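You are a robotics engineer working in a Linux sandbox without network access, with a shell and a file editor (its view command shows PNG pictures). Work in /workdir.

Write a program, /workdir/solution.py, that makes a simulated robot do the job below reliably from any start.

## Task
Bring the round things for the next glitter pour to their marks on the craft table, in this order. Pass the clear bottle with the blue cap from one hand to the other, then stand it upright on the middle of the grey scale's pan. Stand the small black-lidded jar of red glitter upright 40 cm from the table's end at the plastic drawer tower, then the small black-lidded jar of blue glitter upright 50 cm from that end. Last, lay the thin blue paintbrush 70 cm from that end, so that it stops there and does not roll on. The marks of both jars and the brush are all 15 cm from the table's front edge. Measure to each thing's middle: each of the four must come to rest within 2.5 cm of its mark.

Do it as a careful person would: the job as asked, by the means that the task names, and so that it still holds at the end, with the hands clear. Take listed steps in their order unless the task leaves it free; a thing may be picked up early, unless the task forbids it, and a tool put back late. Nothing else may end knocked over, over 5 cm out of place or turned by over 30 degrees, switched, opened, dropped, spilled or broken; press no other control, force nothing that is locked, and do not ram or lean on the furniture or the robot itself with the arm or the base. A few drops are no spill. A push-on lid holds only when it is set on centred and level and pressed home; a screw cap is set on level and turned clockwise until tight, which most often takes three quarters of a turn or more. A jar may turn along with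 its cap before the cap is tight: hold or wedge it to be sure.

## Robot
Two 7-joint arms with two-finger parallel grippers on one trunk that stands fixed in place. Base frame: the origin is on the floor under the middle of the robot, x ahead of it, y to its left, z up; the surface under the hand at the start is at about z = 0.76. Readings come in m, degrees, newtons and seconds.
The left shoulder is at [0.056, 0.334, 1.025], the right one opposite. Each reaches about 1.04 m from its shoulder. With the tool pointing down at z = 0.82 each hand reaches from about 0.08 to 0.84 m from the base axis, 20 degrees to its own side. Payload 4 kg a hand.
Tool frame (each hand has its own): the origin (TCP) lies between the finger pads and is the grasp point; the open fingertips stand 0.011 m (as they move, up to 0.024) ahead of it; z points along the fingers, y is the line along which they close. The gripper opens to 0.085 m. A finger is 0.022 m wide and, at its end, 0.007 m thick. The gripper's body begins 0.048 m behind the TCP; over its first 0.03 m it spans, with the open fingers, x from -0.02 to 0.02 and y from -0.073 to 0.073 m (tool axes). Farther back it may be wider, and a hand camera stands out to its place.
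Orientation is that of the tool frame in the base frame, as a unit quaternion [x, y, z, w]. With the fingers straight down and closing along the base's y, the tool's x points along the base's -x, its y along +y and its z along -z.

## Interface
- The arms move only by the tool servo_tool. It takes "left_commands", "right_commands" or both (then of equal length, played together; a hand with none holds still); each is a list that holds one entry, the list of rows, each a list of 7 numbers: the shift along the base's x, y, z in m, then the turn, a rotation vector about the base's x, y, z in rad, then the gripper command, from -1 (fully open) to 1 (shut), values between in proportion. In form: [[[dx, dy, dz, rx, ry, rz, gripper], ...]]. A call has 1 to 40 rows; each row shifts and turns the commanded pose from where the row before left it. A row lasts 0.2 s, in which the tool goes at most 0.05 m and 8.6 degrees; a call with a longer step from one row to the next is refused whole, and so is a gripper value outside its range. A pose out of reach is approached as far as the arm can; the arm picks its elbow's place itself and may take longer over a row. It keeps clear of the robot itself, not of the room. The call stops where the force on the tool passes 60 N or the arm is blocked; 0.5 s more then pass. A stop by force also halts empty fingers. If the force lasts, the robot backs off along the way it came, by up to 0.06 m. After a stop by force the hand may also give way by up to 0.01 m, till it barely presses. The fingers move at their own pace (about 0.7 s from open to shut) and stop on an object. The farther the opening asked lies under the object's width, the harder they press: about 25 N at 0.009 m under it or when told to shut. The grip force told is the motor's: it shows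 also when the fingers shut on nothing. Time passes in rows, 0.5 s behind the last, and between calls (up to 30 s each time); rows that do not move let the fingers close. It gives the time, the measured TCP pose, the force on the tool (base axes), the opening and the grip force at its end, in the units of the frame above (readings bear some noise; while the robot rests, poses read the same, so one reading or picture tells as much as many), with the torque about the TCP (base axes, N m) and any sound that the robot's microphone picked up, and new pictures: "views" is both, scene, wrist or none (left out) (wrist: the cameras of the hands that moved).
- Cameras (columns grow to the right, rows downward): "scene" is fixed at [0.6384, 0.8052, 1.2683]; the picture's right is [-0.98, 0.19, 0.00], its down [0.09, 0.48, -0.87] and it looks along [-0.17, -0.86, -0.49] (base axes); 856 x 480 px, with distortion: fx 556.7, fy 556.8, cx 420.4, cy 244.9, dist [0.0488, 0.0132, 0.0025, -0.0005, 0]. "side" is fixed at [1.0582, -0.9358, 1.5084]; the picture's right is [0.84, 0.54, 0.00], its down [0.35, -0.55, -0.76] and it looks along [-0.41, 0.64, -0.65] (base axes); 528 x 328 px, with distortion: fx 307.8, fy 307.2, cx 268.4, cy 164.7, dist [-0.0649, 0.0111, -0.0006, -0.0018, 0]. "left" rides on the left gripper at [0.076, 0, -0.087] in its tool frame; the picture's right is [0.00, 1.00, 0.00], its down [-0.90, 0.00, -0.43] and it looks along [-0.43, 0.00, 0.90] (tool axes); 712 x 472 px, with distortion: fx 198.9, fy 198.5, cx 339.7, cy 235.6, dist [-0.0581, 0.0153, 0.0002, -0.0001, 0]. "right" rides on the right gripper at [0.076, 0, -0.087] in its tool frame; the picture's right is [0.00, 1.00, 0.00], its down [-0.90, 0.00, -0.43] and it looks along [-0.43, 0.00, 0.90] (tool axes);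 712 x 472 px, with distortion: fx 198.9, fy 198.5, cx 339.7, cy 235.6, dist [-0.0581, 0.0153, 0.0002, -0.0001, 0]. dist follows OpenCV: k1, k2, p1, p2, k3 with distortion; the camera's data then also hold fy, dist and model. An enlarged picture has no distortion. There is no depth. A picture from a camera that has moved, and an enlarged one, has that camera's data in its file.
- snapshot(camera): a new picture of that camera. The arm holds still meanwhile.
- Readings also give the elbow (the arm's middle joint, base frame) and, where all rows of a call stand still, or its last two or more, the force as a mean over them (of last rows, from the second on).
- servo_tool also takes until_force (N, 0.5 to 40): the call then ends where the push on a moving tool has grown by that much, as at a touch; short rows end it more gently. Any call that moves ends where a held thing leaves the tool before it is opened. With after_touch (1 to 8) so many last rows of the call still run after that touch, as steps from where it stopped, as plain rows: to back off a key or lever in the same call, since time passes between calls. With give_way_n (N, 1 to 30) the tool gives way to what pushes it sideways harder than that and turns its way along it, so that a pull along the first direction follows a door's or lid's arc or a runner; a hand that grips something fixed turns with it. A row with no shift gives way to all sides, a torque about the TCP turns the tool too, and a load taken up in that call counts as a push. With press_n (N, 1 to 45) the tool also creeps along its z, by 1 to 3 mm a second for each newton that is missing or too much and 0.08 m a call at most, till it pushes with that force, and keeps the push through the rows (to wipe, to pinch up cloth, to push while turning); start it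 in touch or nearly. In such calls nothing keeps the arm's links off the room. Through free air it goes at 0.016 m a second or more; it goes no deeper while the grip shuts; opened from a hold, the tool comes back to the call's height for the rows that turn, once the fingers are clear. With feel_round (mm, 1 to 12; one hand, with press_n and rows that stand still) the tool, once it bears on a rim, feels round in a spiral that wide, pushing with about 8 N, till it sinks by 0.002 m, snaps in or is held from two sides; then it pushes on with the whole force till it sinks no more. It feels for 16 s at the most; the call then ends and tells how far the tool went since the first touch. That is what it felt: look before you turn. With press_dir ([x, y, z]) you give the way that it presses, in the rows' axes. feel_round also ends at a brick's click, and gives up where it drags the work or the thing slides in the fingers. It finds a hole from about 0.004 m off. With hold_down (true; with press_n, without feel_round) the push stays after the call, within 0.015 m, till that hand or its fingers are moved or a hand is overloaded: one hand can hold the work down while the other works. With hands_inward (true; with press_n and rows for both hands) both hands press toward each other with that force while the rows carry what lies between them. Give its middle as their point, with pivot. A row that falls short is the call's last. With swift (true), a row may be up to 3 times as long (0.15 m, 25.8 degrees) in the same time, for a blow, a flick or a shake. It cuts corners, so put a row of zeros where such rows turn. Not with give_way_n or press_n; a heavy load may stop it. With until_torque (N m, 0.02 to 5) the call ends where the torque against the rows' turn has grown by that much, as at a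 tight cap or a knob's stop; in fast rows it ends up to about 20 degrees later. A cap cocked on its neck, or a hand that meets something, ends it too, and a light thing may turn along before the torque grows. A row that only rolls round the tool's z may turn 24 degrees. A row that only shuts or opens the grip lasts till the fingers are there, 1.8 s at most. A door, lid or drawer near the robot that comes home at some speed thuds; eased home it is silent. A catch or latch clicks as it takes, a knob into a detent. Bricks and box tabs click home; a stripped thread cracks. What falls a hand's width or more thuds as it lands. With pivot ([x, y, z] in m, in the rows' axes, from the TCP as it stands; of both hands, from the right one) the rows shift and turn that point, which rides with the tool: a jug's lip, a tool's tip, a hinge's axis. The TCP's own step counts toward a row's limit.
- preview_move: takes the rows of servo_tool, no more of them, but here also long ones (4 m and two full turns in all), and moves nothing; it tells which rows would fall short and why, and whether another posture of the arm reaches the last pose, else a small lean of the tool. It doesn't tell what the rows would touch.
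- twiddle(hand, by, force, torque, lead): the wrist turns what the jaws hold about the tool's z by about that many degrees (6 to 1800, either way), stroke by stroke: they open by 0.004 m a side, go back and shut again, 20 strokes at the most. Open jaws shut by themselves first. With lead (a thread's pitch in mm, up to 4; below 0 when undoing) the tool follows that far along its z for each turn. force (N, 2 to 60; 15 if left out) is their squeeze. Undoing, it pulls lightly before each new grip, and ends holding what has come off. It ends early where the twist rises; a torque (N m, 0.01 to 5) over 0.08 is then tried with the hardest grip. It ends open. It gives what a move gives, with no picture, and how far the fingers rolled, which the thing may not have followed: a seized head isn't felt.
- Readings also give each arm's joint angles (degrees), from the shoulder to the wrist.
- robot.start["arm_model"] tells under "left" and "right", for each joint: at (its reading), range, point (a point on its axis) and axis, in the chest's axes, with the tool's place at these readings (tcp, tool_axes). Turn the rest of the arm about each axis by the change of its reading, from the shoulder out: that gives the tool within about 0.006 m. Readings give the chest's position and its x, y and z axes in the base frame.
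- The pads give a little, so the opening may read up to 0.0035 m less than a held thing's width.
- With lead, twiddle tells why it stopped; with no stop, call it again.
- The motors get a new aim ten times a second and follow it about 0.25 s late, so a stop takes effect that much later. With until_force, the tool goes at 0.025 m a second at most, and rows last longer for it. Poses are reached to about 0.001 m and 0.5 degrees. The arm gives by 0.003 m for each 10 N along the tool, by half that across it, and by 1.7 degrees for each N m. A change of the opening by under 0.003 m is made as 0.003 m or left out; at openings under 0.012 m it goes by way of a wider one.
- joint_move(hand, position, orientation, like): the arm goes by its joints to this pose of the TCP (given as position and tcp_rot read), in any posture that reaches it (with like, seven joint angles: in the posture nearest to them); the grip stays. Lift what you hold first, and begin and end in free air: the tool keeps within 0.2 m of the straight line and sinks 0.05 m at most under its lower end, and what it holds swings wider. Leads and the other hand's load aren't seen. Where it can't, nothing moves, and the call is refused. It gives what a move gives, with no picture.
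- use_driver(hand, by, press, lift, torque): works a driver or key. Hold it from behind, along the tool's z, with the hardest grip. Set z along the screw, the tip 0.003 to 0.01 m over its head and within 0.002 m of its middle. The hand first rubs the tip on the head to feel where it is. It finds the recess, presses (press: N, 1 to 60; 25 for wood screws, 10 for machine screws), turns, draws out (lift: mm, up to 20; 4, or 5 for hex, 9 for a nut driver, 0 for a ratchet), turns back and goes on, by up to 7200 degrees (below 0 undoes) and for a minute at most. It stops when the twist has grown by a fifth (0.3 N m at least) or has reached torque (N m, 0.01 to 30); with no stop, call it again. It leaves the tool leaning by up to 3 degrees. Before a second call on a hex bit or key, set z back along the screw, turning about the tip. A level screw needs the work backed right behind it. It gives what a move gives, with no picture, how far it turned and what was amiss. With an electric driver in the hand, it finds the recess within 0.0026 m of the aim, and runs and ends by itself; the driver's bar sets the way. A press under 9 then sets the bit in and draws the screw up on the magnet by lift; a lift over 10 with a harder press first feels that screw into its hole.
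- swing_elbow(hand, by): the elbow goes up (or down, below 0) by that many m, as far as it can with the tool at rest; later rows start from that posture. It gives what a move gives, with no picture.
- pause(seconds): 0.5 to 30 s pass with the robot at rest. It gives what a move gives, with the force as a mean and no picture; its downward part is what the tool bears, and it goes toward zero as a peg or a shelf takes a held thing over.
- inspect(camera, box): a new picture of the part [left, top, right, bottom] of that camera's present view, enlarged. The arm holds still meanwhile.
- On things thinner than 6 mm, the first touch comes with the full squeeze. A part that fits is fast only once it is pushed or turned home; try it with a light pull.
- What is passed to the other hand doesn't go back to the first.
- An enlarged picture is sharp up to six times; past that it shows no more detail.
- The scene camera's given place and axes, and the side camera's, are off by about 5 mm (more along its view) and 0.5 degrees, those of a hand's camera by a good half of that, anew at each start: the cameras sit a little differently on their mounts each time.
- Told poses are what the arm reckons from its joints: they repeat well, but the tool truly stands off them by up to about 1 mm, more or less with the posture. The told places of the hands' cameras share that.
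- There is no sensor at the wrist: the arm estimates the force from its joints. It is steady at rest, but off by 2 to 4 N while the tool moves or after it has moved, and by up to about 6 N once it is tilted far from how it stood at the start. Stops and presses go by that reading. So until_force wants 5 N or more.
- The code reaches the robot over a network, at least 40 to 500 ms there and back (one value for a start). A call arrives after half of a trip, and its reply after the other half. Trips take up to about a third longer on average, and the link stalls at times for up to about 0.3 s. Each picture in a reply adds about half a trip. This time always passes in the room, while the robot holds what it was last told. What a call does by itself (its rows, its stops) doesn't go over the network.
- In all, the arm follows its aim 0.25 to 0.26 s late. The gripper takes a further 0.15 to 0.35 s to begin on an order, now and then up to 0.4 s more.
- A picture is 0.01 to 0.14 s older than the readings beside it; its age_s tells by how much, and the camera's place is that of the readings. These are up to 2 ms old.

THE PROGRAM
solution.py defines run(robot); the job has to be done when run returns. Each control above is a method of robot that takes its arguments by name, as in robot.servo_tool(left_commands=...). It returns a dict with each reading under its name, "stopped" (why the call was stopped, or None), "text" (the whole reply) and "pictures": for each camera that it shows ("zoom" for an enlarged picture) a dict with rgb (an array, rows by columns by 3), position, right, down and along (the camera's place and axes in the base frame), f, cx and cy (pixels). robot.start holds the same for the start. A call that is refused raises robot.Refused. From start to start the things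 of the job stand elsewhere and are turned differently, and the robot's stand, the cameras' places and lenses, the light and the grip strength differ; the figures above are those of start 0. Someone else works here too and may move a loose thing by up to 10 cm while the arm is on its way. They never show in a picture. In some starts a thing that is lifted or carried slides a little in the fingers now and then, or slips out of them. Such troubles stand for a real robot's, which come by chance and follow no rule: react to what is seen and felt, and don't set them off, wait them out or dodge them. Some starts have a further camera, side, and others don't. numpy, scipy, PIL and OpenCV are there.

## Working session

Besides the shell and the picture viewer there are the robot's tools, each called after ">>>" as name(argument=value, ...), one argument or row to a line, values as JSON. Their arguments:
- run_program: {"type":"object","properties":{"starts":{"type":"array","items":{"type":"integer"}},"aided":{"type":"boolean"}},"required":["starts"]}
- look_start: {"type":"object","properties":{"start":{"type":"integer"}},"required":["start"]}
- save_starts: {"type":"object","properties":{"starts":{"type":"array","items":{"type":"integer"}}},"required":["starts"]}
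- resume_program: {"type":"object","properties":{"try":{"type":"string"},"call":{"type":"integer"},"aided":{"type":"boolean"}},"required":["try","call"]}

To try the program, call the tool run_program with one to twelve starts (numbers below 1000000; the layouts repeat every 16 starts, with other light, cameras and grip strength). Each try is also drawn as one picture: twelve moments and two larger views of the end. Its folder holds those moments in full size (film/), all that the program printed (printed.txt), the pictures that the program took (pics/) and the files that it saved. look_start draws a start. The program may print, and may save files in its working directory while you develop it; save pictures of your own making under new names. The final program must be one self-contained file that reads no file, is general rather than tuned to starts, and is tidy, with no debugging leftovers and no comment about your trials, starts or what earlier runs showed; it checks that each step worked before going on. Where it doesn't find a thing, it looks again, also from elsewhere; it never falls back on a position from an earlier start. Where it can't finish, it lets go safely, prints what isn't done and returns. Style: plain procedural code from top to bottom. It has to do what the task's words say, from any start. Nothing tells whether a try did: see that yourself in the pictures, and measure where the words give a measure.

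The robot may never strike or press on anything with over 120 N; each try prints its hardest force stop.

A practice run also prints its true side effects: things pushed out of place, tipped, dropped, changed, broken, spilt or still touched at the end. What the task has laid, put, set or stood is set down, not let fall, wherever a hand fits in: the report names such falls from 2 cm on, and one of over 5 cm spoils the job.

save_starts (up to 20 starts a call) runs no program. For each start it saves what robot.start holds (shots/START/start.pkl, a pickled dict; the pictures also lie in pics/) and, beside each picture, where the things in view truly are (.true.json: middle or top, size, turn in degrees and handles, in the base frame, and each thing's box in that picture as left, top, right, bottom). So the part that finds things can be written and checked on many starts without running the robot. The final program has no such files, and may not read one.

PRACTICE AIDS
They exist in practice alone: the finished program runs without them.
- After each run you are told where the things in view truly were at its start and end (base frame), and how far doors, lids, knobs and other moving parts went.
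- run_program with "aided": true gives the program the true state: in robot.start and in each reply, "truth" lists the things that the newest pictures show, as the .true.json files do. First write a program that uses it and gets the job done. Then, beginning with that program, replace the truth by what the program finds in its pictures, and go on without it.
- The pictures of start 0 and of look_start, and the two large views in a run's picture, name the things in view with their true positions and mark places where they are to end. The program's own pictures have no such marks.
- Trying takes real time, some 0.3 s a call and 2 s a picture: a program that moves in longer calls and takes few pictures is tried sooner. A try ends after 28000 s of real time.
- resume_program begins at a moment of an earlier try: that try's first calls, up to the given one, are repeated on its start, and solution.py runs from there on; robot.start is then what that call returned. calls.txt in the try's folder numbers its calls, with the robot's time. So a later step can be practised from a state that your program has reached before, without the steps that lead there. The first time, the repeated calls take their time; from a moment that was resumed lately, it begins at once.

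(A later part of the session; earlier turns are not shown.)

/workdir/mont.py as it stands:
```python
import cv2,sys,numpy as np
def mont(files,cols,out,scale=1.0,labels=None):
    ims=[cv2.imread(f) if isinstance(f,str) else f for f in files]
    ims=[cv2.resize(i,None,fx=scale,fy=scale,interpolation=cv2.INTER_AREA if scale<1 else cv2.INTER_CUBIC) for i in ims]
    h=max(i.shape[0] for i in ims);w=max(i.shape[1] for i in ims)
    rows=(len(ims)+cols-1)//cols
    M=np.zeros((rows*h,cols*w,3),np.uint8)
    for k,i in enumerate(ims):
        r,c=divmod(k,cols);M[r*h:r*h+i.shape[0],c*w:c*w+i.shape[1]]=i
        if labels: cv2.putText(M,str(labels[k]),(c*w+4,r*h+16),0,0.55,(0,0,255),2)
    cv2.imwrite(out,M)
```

View /workdir/v/a.png

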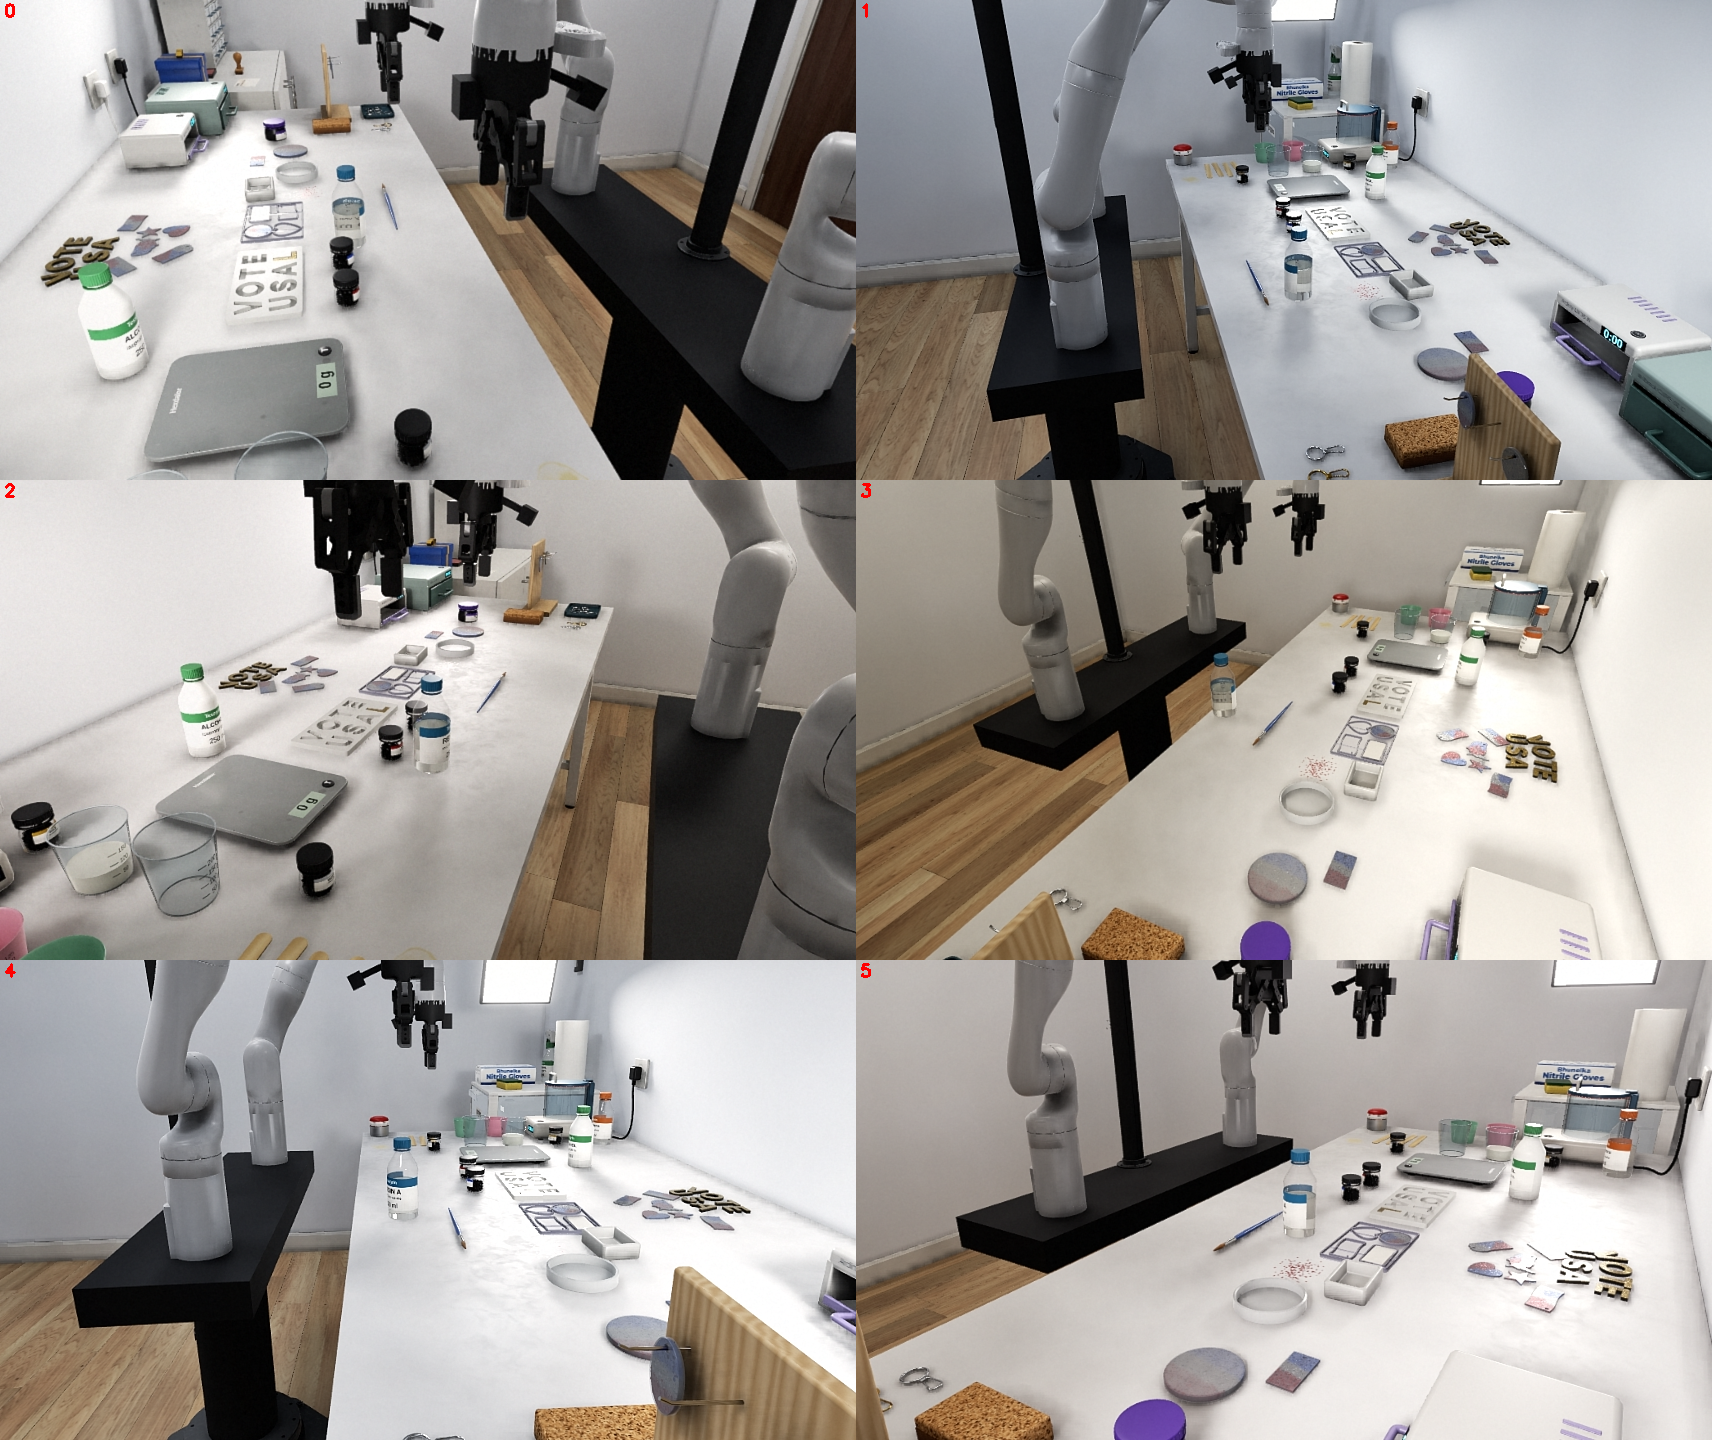

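View /workdir/v/b.png

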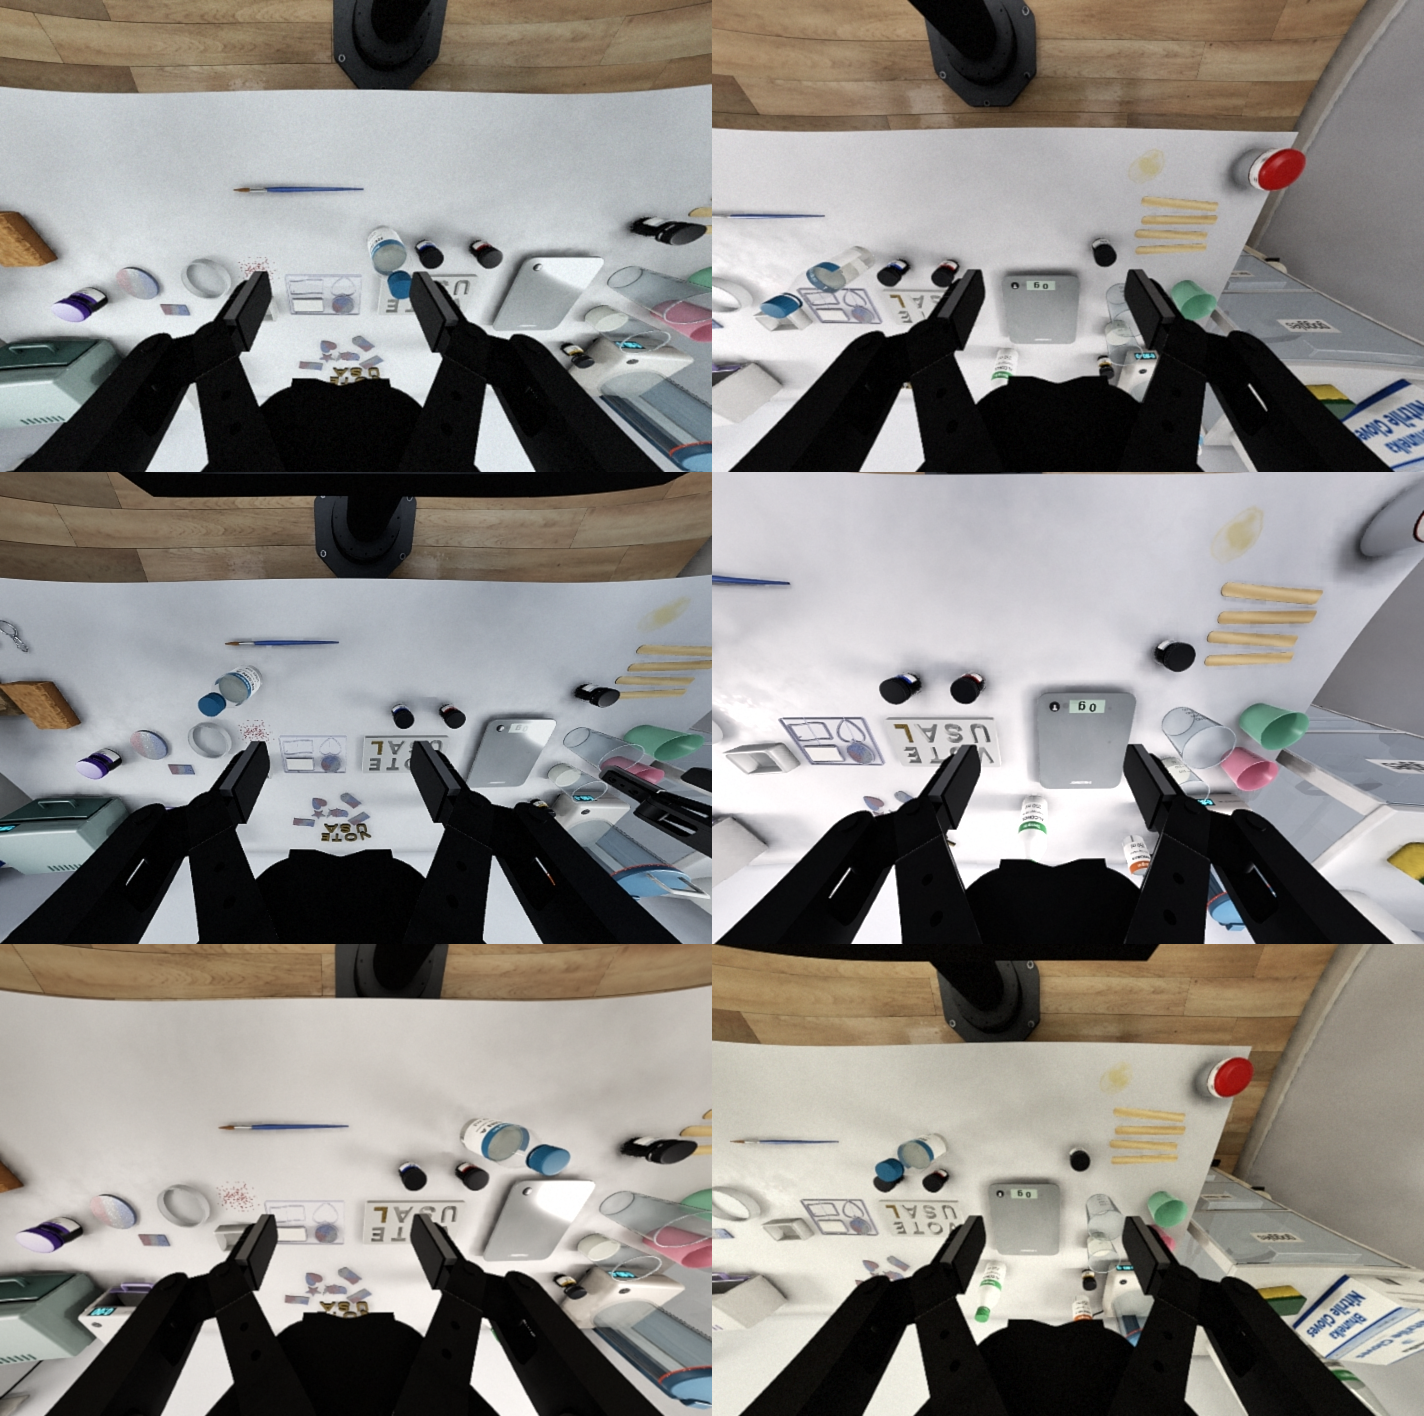

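```bash
cd /workdir; mkdir -p dev; cat > dev/base.py <<'E'
import numpy as np, cv2, pickle
from scipy.spatial.transform import Rotation as Rot
S={}
def pose(h):
    r=S['r']; return np.array(r[h+'_position']), Rot.from_quat(r[h+'_tcp_rot'])
def tool(az,dip,cam_up):
    az,dip=np.radians([az,dip])
    z=np.array([np.cos(az)*np.cos(dip),np.sin(az)*np.cos(dip),-np.sin(dip)])
    y=np.array([-np.sin(az),np.cos(az),0.0])*(-1 if cam_up else 1)
    return Rot.from_matrix(np.c_[np.cross(y,z),y,z])
def rows_to(h,p,R,g,step=0.04,turn=8,n=None):
    p0,R0=pose(h); d=np.array(p)-p0; w=(R*R0.inv()).as_rotvec()
    n=n or max(1,int(np.ceil(max(np.linalg.norm(d)/step,np.degrees(np.linalg.norm(w))/turn))))
    return [[*(d/n),*(w/n),g]]*n
def go(robot,h,p,R=None,g=None,step=0.04,turn=8,**kw):
    if R is None: R=pose(h)[1]
    if g is not None: S['g'+h]=g
    rows=rows_to(h,p,R,S['g'+h],step,turn)
    rows=[[float(v) for v in r] for r in rows]
    for i in range(0,len(rows),40):
        S['r']=robot.servo_tool(**{h+'_commands':[rows[i:i+40]]},**kw)
    q,Q=pose(h)
    print(h,'go',np.round(p,3),'err',np.round(np.linalg.norm(q-p),4),np.round(np.degrees((Q*R.inv()).magnitude()),1),S['r']['stopped'],'j',S['r'][h+'_joint angles'],'F',S['r'][h+'_ft_force'],'w',S['r'][h+'_width'],'t',S['r']['clock'])
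    return S['r']
def grip(robot,h,g):
    S['g'+h]=g
    S['r']=robot.servo_tool(**{h+'_commands':[[[0,0,0,0,0,0,g]]]})
    print(h,'grip',g,S['r'][h+'_width'],S['r'][h+'_finger_force'],S['r'][h+'_ft_force'],S['r']['stopped'],'t',S['r']['clock'])
def begin(robot):
    S.update(r=robot.start,gleft=-1,gright=-1)
def project(pic,P):
    d=np.atleast_2d(P)-pic['position']
    x,y,z=d@pic['right'],d@pic['down'],d@pic['along']
    x,y=x/z,y/z
    if 'dist' in pic:
        k1,k2,p1,p2,k3=pic['dist']; r2=x*x+y*y; k=1+r2*(k1+r2*(k2+r2*k3))
        x,y=x*k+2*p1*x*y+p2*(r2+2*x*x),y*k+p1*(r2+2*y*y)+2*p2*x*y
    return np.c_[pic['cx']+pic['f']*x,pic['cy']+pic.get('fy',pic['f'])*y]
def zoom(robot,cam,pic,P,size):
    u,v=project(pic,P)[0]; w=size*pic['f']/((np.array(P)-pic['position'])@pic['along'])/2
    H,W=pic['rgb'].shape[:2]
    box=[int(max(0,u-w)),int(max(0,v-w*.66)),int(min(W,u+w)),int(min(H,v+w*.66))]
    r=robot.inspect(camera=cam,box=box)
    z=r['pictures']['zoom']
    print('zoom',box,{k:(v if k!='rgb' else v.shape) for k,v in z.items()}, list(r))
    return z
E
cat dev/base.py > solution.py; cat >> solution.py <<'E'
def run(robot):
    begin(robot)
    print([m for m in dir(robot) if not m.startswith('_')])
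    T={t['name']:t for t in robot.start['truth']}
    sc=robot.start['pictures']['scene']
    zoom(robot,'scene',sc,T['resin bottle']['centre'],0.3)
    zoom(robot,'scene',sc,pose('right')[0]+[0,0,0.08],0.45)
    r=go(robot,'right',[0.50,0.02,0.98],views='wrist')
    print(r['text'])
    p=r['pictures']['right']
    zoom(robot,'right',p,T['red glitter jar']['centre'],0.12)
    zoom(robot,'right',p,T['blue glitter jar']['centre'],0.12)
    r=go(robot,'right',[0.48,-0.05,0.90],tool(0,60,False),views='wrist')
    p=r['pictures']['right']
    zoom(robot,'right',p,T['red glitter jar']['centre'],0.12)
    zoom(robot,'right',p,T['blue glitter jar']['centre'],0.12)
    zoom(robot,'right',p,T['resin bottle']['centre'],0.3)
    r=go(robot,'left',[0.5,0.55,1.05],views='wrist')
    r=go(robot,'left',[0.72,0.27,1.0],views='wrist')
    r=go(robot,'left',[0.6,0.27,1.05],tool(90,90,False),views='both')
E
```

```text
(no output)
```

>>> run_program(
  starts=[0],
  aided=true,
)

```text
start 0: the program ran to its end; ended at 16 s after 12 calls; force stops 0; side effects: none; picture: runs/002_start0/film.png
truly, at the start (base frame, m): resin bottle middle [0.6, -0.115, 0.834], turned -18.0 degrees; kitchen scale pan top [0.763, 0.27, 0.778], turned -90.0 degrees; red glitter jar middle [0.62, 0.08, 0.784], turned -90.0 degrees; table front strip top [0.49, -0.2, 0.76], turned -90.0 degrees; blue glitter jar middle [0.62, -0.03, 0.784], turned -90.0 degrees; art brush middle [0.506, -0.267, 0.765], turned -90.0 degrees; lid middle [0.6, -0.115, 0.903], turned -18.0 degrees; lid middle [0.57, 0.39, 0.806], turned -90.0 degrees; silver glitter jar middle [0.57, 0.39, 0.784], turned -90.0 degrees; lid middle [0.62, -0.03, 0.806], turned -90.0 degrees; kitchen scale tare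 button middle [0.659, 0.215, 0.779], slid to -0.0 (shut 0.0, open 0.002); lid middle [0.62, 0.08, 0.806], turned -90.0 degrees; resin l letter middle [0.719, -0.073, 0.766], turned -90.0 degrees; charm mould left edge middle [0.745, -0.168, 0.762], turned to 0.0 degrees (shut 0.0, open 80.0); charm mould middle [0.745, -0.23, 0.764], turned -90.0 degrees; stir stick middle [0.484, 0.532, 0.761], turned -94.0 degrees
truly, at the end (base frame, m): resin bottle middle [0.6, -0.115, 0.834], turned -18.0 degrees; kitchen scale pan top [0.763, 0.27, 0.778], turned -90.0 degrees; red glitter jar middle [0.62, 0.08, 0.784], turned -90.0 degrees; table front strip top [0.49, -0.2, 0.76], turned -90.0 degrees; blue glitter jar middle [0.62, -0.03, 0.784], turned -90.0 degrees; art brush middle [0.506, -0.267, 0.765], turned -90.0 degrees; lid middle [0.6, -0.115, 0.903], turned -18.0 degrees; lid middle [0.62, -0.03, 0.806], turned -90.0 degrees; lid middle [0.62, 0.08, 0.806], turned -90.0 degrees; lid middle [0.57, 0.39, 0.806], turned -90.0 degrees; resin l letter middle [0.719, -0.073, 0.766], turned -90.0 degrees; kitchen scale tare button middle [0.659, 0.215, 0.779], slid to -0.0 (shut 0.0, open 0.002); silver glitter jar middle [0.57, 0.39, 0.784], turned -90.0 degrees; letter mould right edge middle [0.744, -0.068, 0.765], turned to 0.0 degrees (shut 0.0, open 80.0); letter mould middle [0.745, 0.0, 0.765], turned -90.0 degrees; kitchen scale middle [0.745, 0.27, 0.769], turned -90.0 degrees
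truly, parts that move: kitchen scale tare button slides from 0 (shut) to 2 (open) mm: -0 at the start, -0 to -0 on the way, -0 at the end; charm mould left edge turns from 0 (shut) to 80 (open) degrees: 0 at the start, 0 to 0 on the way, 0 at the end; letter mould left edge turns from 0 (shut) to 80 (open) degrees: 0 at the start, 0 to 0 on the way, 0 at the end; letter mould right edge turns from 0 (shut) to 80 (open) degrees: 0 at the start, 0 to 0 on the way, 0 at the end; timer dial turns from 0 (shut) to 355 (open) degrees: 0 at the start, 0 to 0 on the way, 0 at the end
t axes: [[1.0, 0.0, 0.0], [0.0, 1.0, 0.0], [0.0, 0.0, 1.0]]
zoom [340, 244, 410, 291] {'position': array([0.4236, 0.0188, 1.0659]), 'right': array([-5.e-04,  1.e+00,  4.e-04]), 'down': array([9.024e-01, 3.000e-04, 4.308e-01]), 'along': array([ 4.308e-01,  6.000e-04, -9.024e-01]), 'f': 1977.0, 'cx': 1.0, 'cy': -83.8, 'age_s': 0.11, 'rgb': (475, 712, 3)} ['stopped', 'text', '9.94 times; it has an f, cx and cy of its own', 'truth', 'pictures']
zoom [275, 244, 346, 291] {'position': array([0.4235, 0.0189, 1.0659]), 'right': array([-7.e-04,  1.e+00,  4.e-04]), 'down': array([9.023e-01, 4.000e-04, 4.309e-01]), 'along': array([ 4.309e-01,  6.000e-04, -9.024e-01]), 'f': 1973.3, 'cx': 648.8, 'cy': -82.8, 'age_s': 0.117, 'rgb': (475, 712, 3)} ['stopped', 'text', '9.92 times; it has an f, cx and cy of its own', 'truth', 'pictures']
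right go [ 0.48 -0.05  0.9 ] err 0.0011 0.3 None j [27.8, 28.0, -25.5, 112.7, 63.3, 38.0, 80.6] F [1.1, 0.1, -0.7] w 0.0852 t 5.5
zoom [385, 219, 467, 273] {'position': array([ 0.3701, -0.0491,  0.9372]), 'right': array([9.0e-04, 1.0e+00, 1.7e-03]), 'down': array([ 0.5696, -0.0019,  0.822 ]), 'along': array([ 8.220e-01,  4.000e-04, -5.695e-01]), 'f': 1665.6, 'cx': -380.5, 'cy': 147.9, 'age_s': 0.141, 'rgb': (475, 712, 3)} ['stopped', 'text', '8.37 times; it has an f, cx and cy of its own', 'truth', 'pictures']
zoom [311, 219, 393, 273] {'position': array([ 0.3701, -0.0491,  0.9372]), 'right': array([8.0e-04, 1.0e+00, 1.8e-03]), 'down': array([ 0.5696, -0.0019,  0.8219]), 'along': array([ 8.219e-01,  4.000e-04, -5.695e-01]), 'f': 1718.0, 'cx': 248.3, 'cy': 146.7, 'age_s': 0.114, 'rgb': (475, 712, 3)} ['stopped', 'text', '8.64 times; it has an f, cx and cy of its own', 'truth', 'pictures']
zoom [166, 192, 407, 351] {'position': array([ 0.3701, -0.0491,  0.9372]), 'right': array([8.0e-04, 1.0e+00, 1.8e-03]), 'down': array([ 0.5696, -0.0019,  0.8219]), 'along': array([ 8.220e-01,  5.000e-04, -5.695e-01]), 'f': 563.5, 'cx': 516.4, 'cy': 129.9, 'age_s': 0.121, 'rgb': (475, 712, 3)} ['stopped', 'text', '2.83 times; it has an f, cx and cy of its own', 'truth', 'pictures']
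left go [0.5  0.55 1.05] err 0.0014 0.0 None j [-60.8, 42.7, -73.6, 71.1, 40.6, 93.2, 175.4] F [0.7, 0.1, -0.2] w 0.0852 t 8.7
left go [0.72 0.27 1.  ] err 0.0017 0.0 None j [-3.4, 62.0, -56.8, 22.9, 49.7, 104.1, 163.7] F [0.2, -1.0, -0.2] w 0.0852 t 12.0
left go [0.6  0.27 1.05] err 0.0016 0.2 None j [-16.3, 41.3, -51.9, 59.3, 31.4, 91.8, 63.8] F [1.3, 0.7, 0.1] w 0.0852 t 15.8
```

```bash
cd /workdir; ls runs/002_start0 runs/002_start0/pics; cat runs/002_start0/calls.txt | cut -c1-200; head -c 3000 runs/002_start0/printed.txt; cat > m.py <<'E'
#!/usr/bin/env python3
import sys,glob
from mont import mont
import os
cols=int(sys.argv[1]);scale=float(sys.argv[2]);fs=sys.argv[3:]
mont(fs,cols,'v/a.png',scale,labels=[os.path.basename(f)[:-4] for f in fs])
E
python3 m.py 2 1 runs/002_start0/pics/*zoom.png
```

```text
runs/002_start0:
calls.txt
film
film.png
pics
printed.txt
solution.py

runs/002_start0/pics:
000_left.json
000_left.png
000_right.json
000_right.png
000_scene.json
000_scene.png
000_side.json
000_side.png
001_zoom.json
001_zoom.png
002_zoom.json
002_zoom.png
003_right.json
003_right.png
004_zoom.json
004_zoom.png
005_zoom.json
005_zoom.png
006_right.json
006_right.png
008_zoom.json
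008_zoom.png
009_zoom.json
009_zoom.png
010_zoom.json
010_zoom.png
011_left.json
011_left.png
012_left.json
012_left.png
014_left.json
014_left.png
014_scene.json
014_scene.png
1 0.1 s inspect
2 0.3 s inspect
3 2.9 s servo_tool
4 3.0 s inspect
5 3.2 s inspect
6 5.5 s servo_tool
7 5.7 s inspect
8 5.8 s inspect
9 6.0 s inspect
10 8.7 s servo_tool
11 12.0 s servo_tool
12 15.8 s servo_tool
['Refused', 'start']
zoom [260, 155, 426, 264] {'position': array([0.6384, 0.8052, 1.2683]), 'right': array([-0.9815,  0.1916,  0.    ]), 'down': array([ 0.0932,  0.4774, -0.8737]), 'along': array([-0.1674, -0.8575, -0.4864]), 'f': 2447.2, 'cx': 766.6, 'cy': 395.1, 'age_s': 0.138, 'rgb': (479, 856, 3)} ['stopped', 'text', '4.40 times; it has an f, cx and cy of its own', 'truth', 'pictures']
zoom [253, 0, 514, 130] {'position': array([0.6384, 0.8052, 1.2683]), 'right': array([-0.9815,  0.1916,  0.    ]), 'down': array([ 0.0932,  0.4774, -0.8737]), 'along': array([-0.1674, -0.8575, -0.4864]), 'f': 1834.6, 'cx': 548.1, 'cy': 806.5, 'age_s': 0.122, 'rgb': (479, 856, 3)} ['stopped', 'text', '3.30 times; it has an f, cx and cy of its own', 'truth', 'pictures']
right go [0.5  0.02 0.98] err 0.0013 0.0 None j [17.6, 44.5, -45.4, 64.3, 30.3, 82.3, 122.0] F [-0.4, 0.2, -0.5] w 0.0852 t 2.9
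clock: 2.9
left_position: [0.4566, 0.295, 1.0286]
left_tcp_rot: [0.0, 1.0, 0.0, 0.001]
left_ft_force: [0.0, -0.3, 0.1]
left_torque: [0.08, -0.01, 0.06]
left_width: 0.0852
left_finger_force: 0.0
left_joint angles: [-43.2, 31.8, -76.6, 92.7, 31.3, 80.6, 143.2]
left_elbow: [0.211, 0.4861, 1.386]
right_position: [0.5009, 0.0192, 0.9795]
right_tcp_rot: [0.0, 1.0, 0.0, 0.0]
right_ft_force: [-0.4, 0.2, -0.5]
right_torque: [0.0, -0.05, 0.04]
right_width: 0.0852
right_finger_force: 0.0
right_joint angles: [17.6, 44.5, -45.4, 64.3, 30.3, 82.3, 122.0]
right_elbow: [0.34, -0.249, 1.3281]
right joints allow a turn about the tool's z of: [330.0, -60.0]
chest position: [-0.0, 0.0, 1.0247]
chest axes: [[1.0, 0.0, 0.0], [0.0, 1.0, 0.0], [0.0, 0.0, 1.0]]
zoom [340, 244, 410, 291] {'position': array([0.4236, 0.0188, 1.0659]), 'right': array([-5.e-04,  1.e+00,  4.e-04]), 'down': array([9.024e-01, 3.000e-04, 4.308e-01]), 'along': array([ 4.308e-01,  6.000e-04, -9.024e-01]), 'f': 1977.0, 'cx': 1.0, 'cy': -83.8, 'age_s': 0.11, 'rgb': (475, 712, 3)} ['stopped', 'text', '9.94 times; it has an f, cx and cy of its own', 'truth', 'pictures']
zoom [275, 244, 346, 291] {'position': array([0.4235, 0.0189, 1.0659]), 'right': array([-7.e-04,  1.e+00,  4.e-04]), 'down': array([9.023e-01, 4.000e-04, 4.309e-01]), 'along': array([ 4.309e-01,  6.000e-04, -9.024e-01]), 'f': 1973.3, 'cx': 648.8, 'cy': -82.8, 'age_s': 0.117, 'rgb': (475, 712, 3)} ['stopped', 'text', '9.92 times; it has an f, cx and cy of its own', 'truth', 'pictures']
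right go [ 0.48 -0.05  0.9 ] err 0.0011 0.3 None j [27.8, 28.0, -25.5, 112.7, 63.3, 38.0, 80.6] F [1.1, 0.1, -0.7] w 0.0852 t 5.5
zoom [385, 219, 467, 273] {'position': array([ 0.3701, -0.0491,  0.9372]), 'right': array([9.0e-04, 1.0e+00, 1.7e-03]), 'down': array([ 0.5696, -0.0019,  0.822 ]), 'along': array([ 8.220e-01,  4.000e-04, -5.695e-01]), 'f': 1665.6, 'cx': -380.5, 'cy': 147.9, 'age_s': 0.141, 'rgb': (475, 712, 3)} ['stopped', 'text', '8.37 times; it has an f, cx and cy of its own', 'truth', 'pictures']
zoom [311, 219, 393, 273] {'position': array([ 0.3701, -0.0491,  0.9372
```

View /workdir/v/a.png

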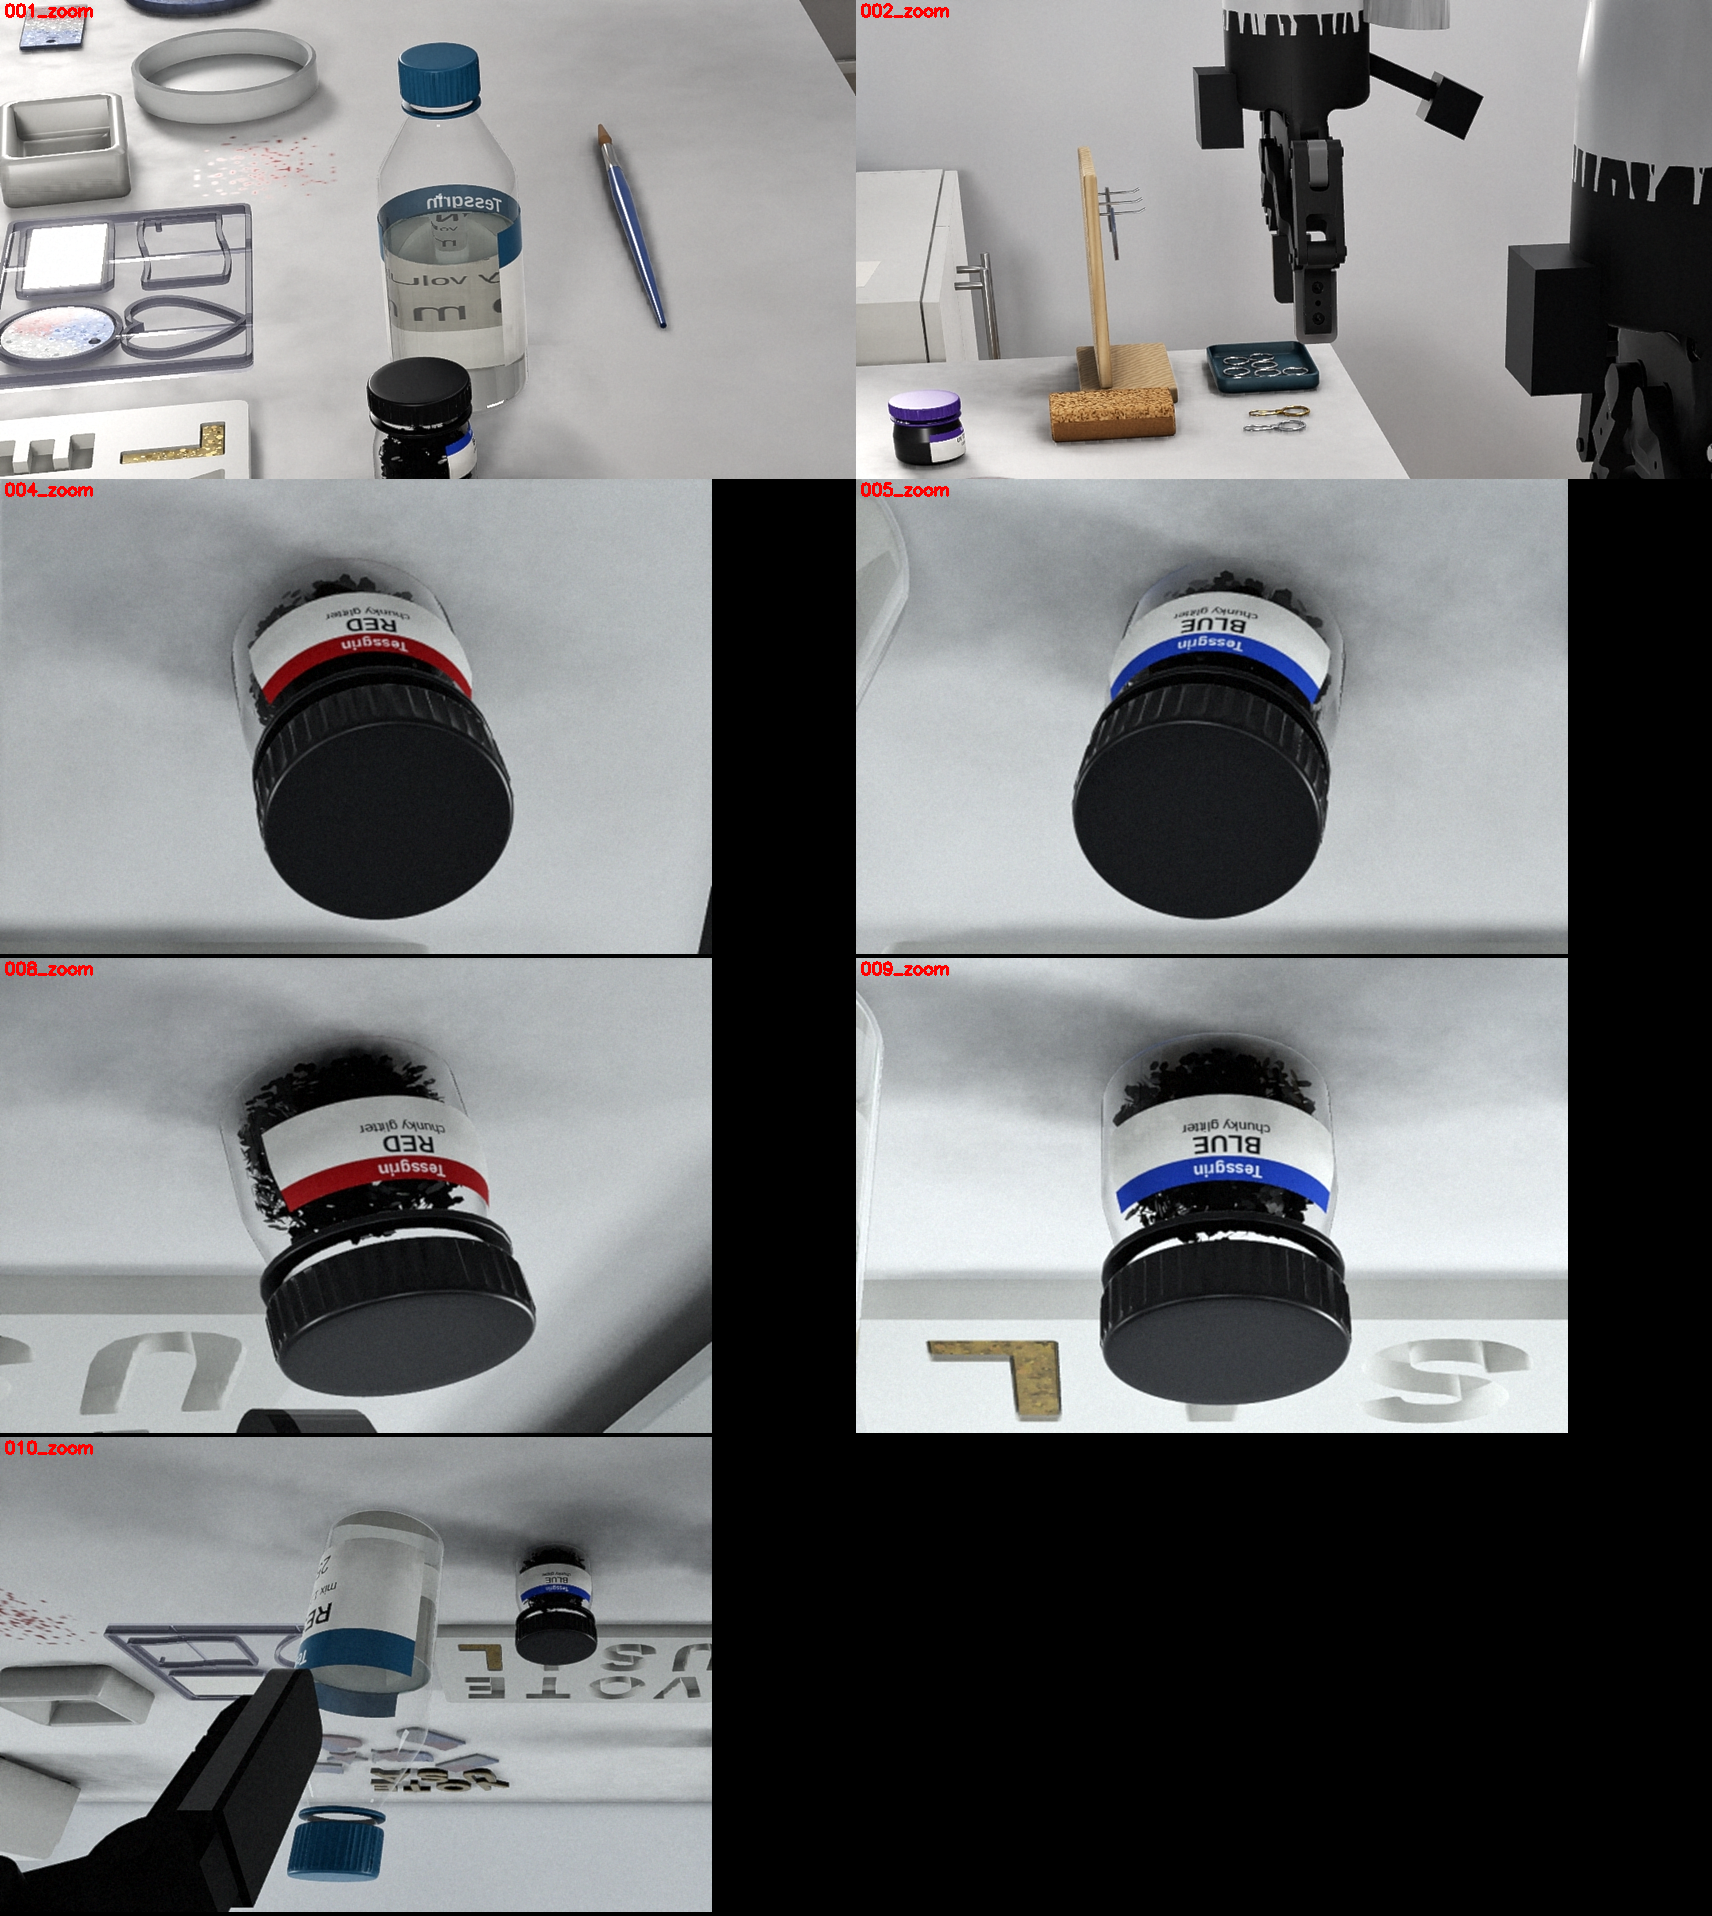

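```bash
cd /workdir; P=runs/002_start0/pics; python3 m.py 2 1 $P/011_left.png $P/012_left.png $P/014_left.png $P/014_scene.png
```

```text
(no output)
```

View /workdir/v/a.png

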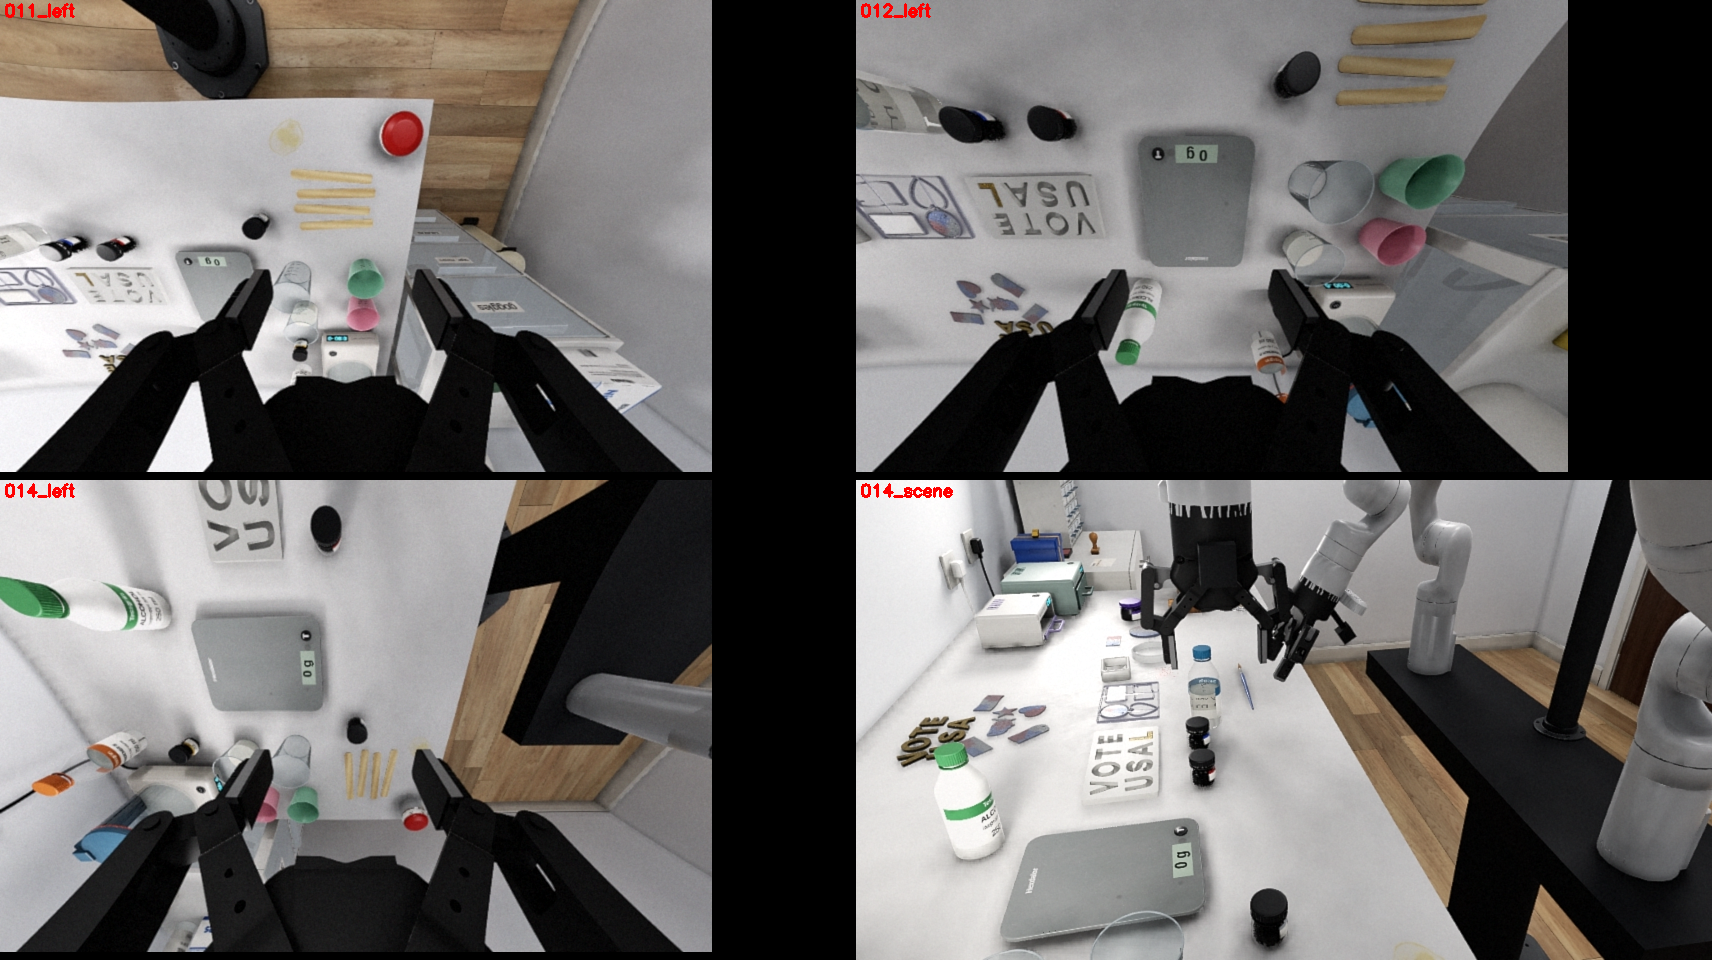

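```bash
cd /workdir; cat > dev/off.py <<'E'
import sys,json,numpy as np,cv2,pickle,glob,os
sys.path.insert(0,'/workdir');sys.path.insert(0,'/workdir/dev')
from scipy.spatial.transform import Rotation as Rot
from mont import mont
def load(f):
    f=f[:-4] if f.endswith('.png') else f
    d=json.load(open(f+'.json'))
    d={k:(np.array(v) if isinstance(v,list) else v) for k,v in d.items()}
    d['rgb']=cv2.imread(f+'.png')[:,:,::-1].copy()
    return d
E
cat > t.py <<'E'
from dev.off import *
from dev.base import project
P='runs/002_start0/pics/'
out=[]
for n in ['001_zoom','010_zoom']:
    p=load(P+n); im=p['rgb'][:,:,::-1].copy(); im=cv2.resize(im,None,fx=2,fy=2)
    d=np.array([0.6,-0.115,0])-p['position'];d[2]=0;d/=np.linalg.norm(d);s=np.array([-d[1],d[0],0])
    for z in np.arange(0.76,0.915,0.01):
        for sg in(-1,1):
            u=project(p,np.array([0.6,-0.115,z])+sg*0.029*s)[0]*2
            cv2.circle(im,tuple(u.astype(int)),2,(0,0,255),-1)
        cv2.putText(im,'%d'%round((z-.76)*1000),tuple((u+[8,0]).astype(int)),0,0.45,(0,0,255),1)
    u=project(p,[0.6,-0.115,.83])[0]*2
    out.append(im[:,int(u[0]-250):int(u[0]+250)])
p=load(P+'002_zoom'); im=cv2.resize(p['rgb'][:,:,::-1],None,fx=2,fy=2)
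t=np.array([0.5074,-0.1945,1.0218])
for x in np.arange(-0.1,0.081,0.02):
    for z in np.arange(0,0.16,0.02):
        u=project(p,t+[x,0,z])[0]*2; cv2.circle(im,tuple(u.astype(int)),3 if abs(x)>1e-6 else 5,(0,0,255),-1)
out.append(im[:,600:1350])
cv2.imwrite('v/a.png',np.hstack([o[:950] for o in out]))
E
python3 t.py
```

```text
(no output)
```

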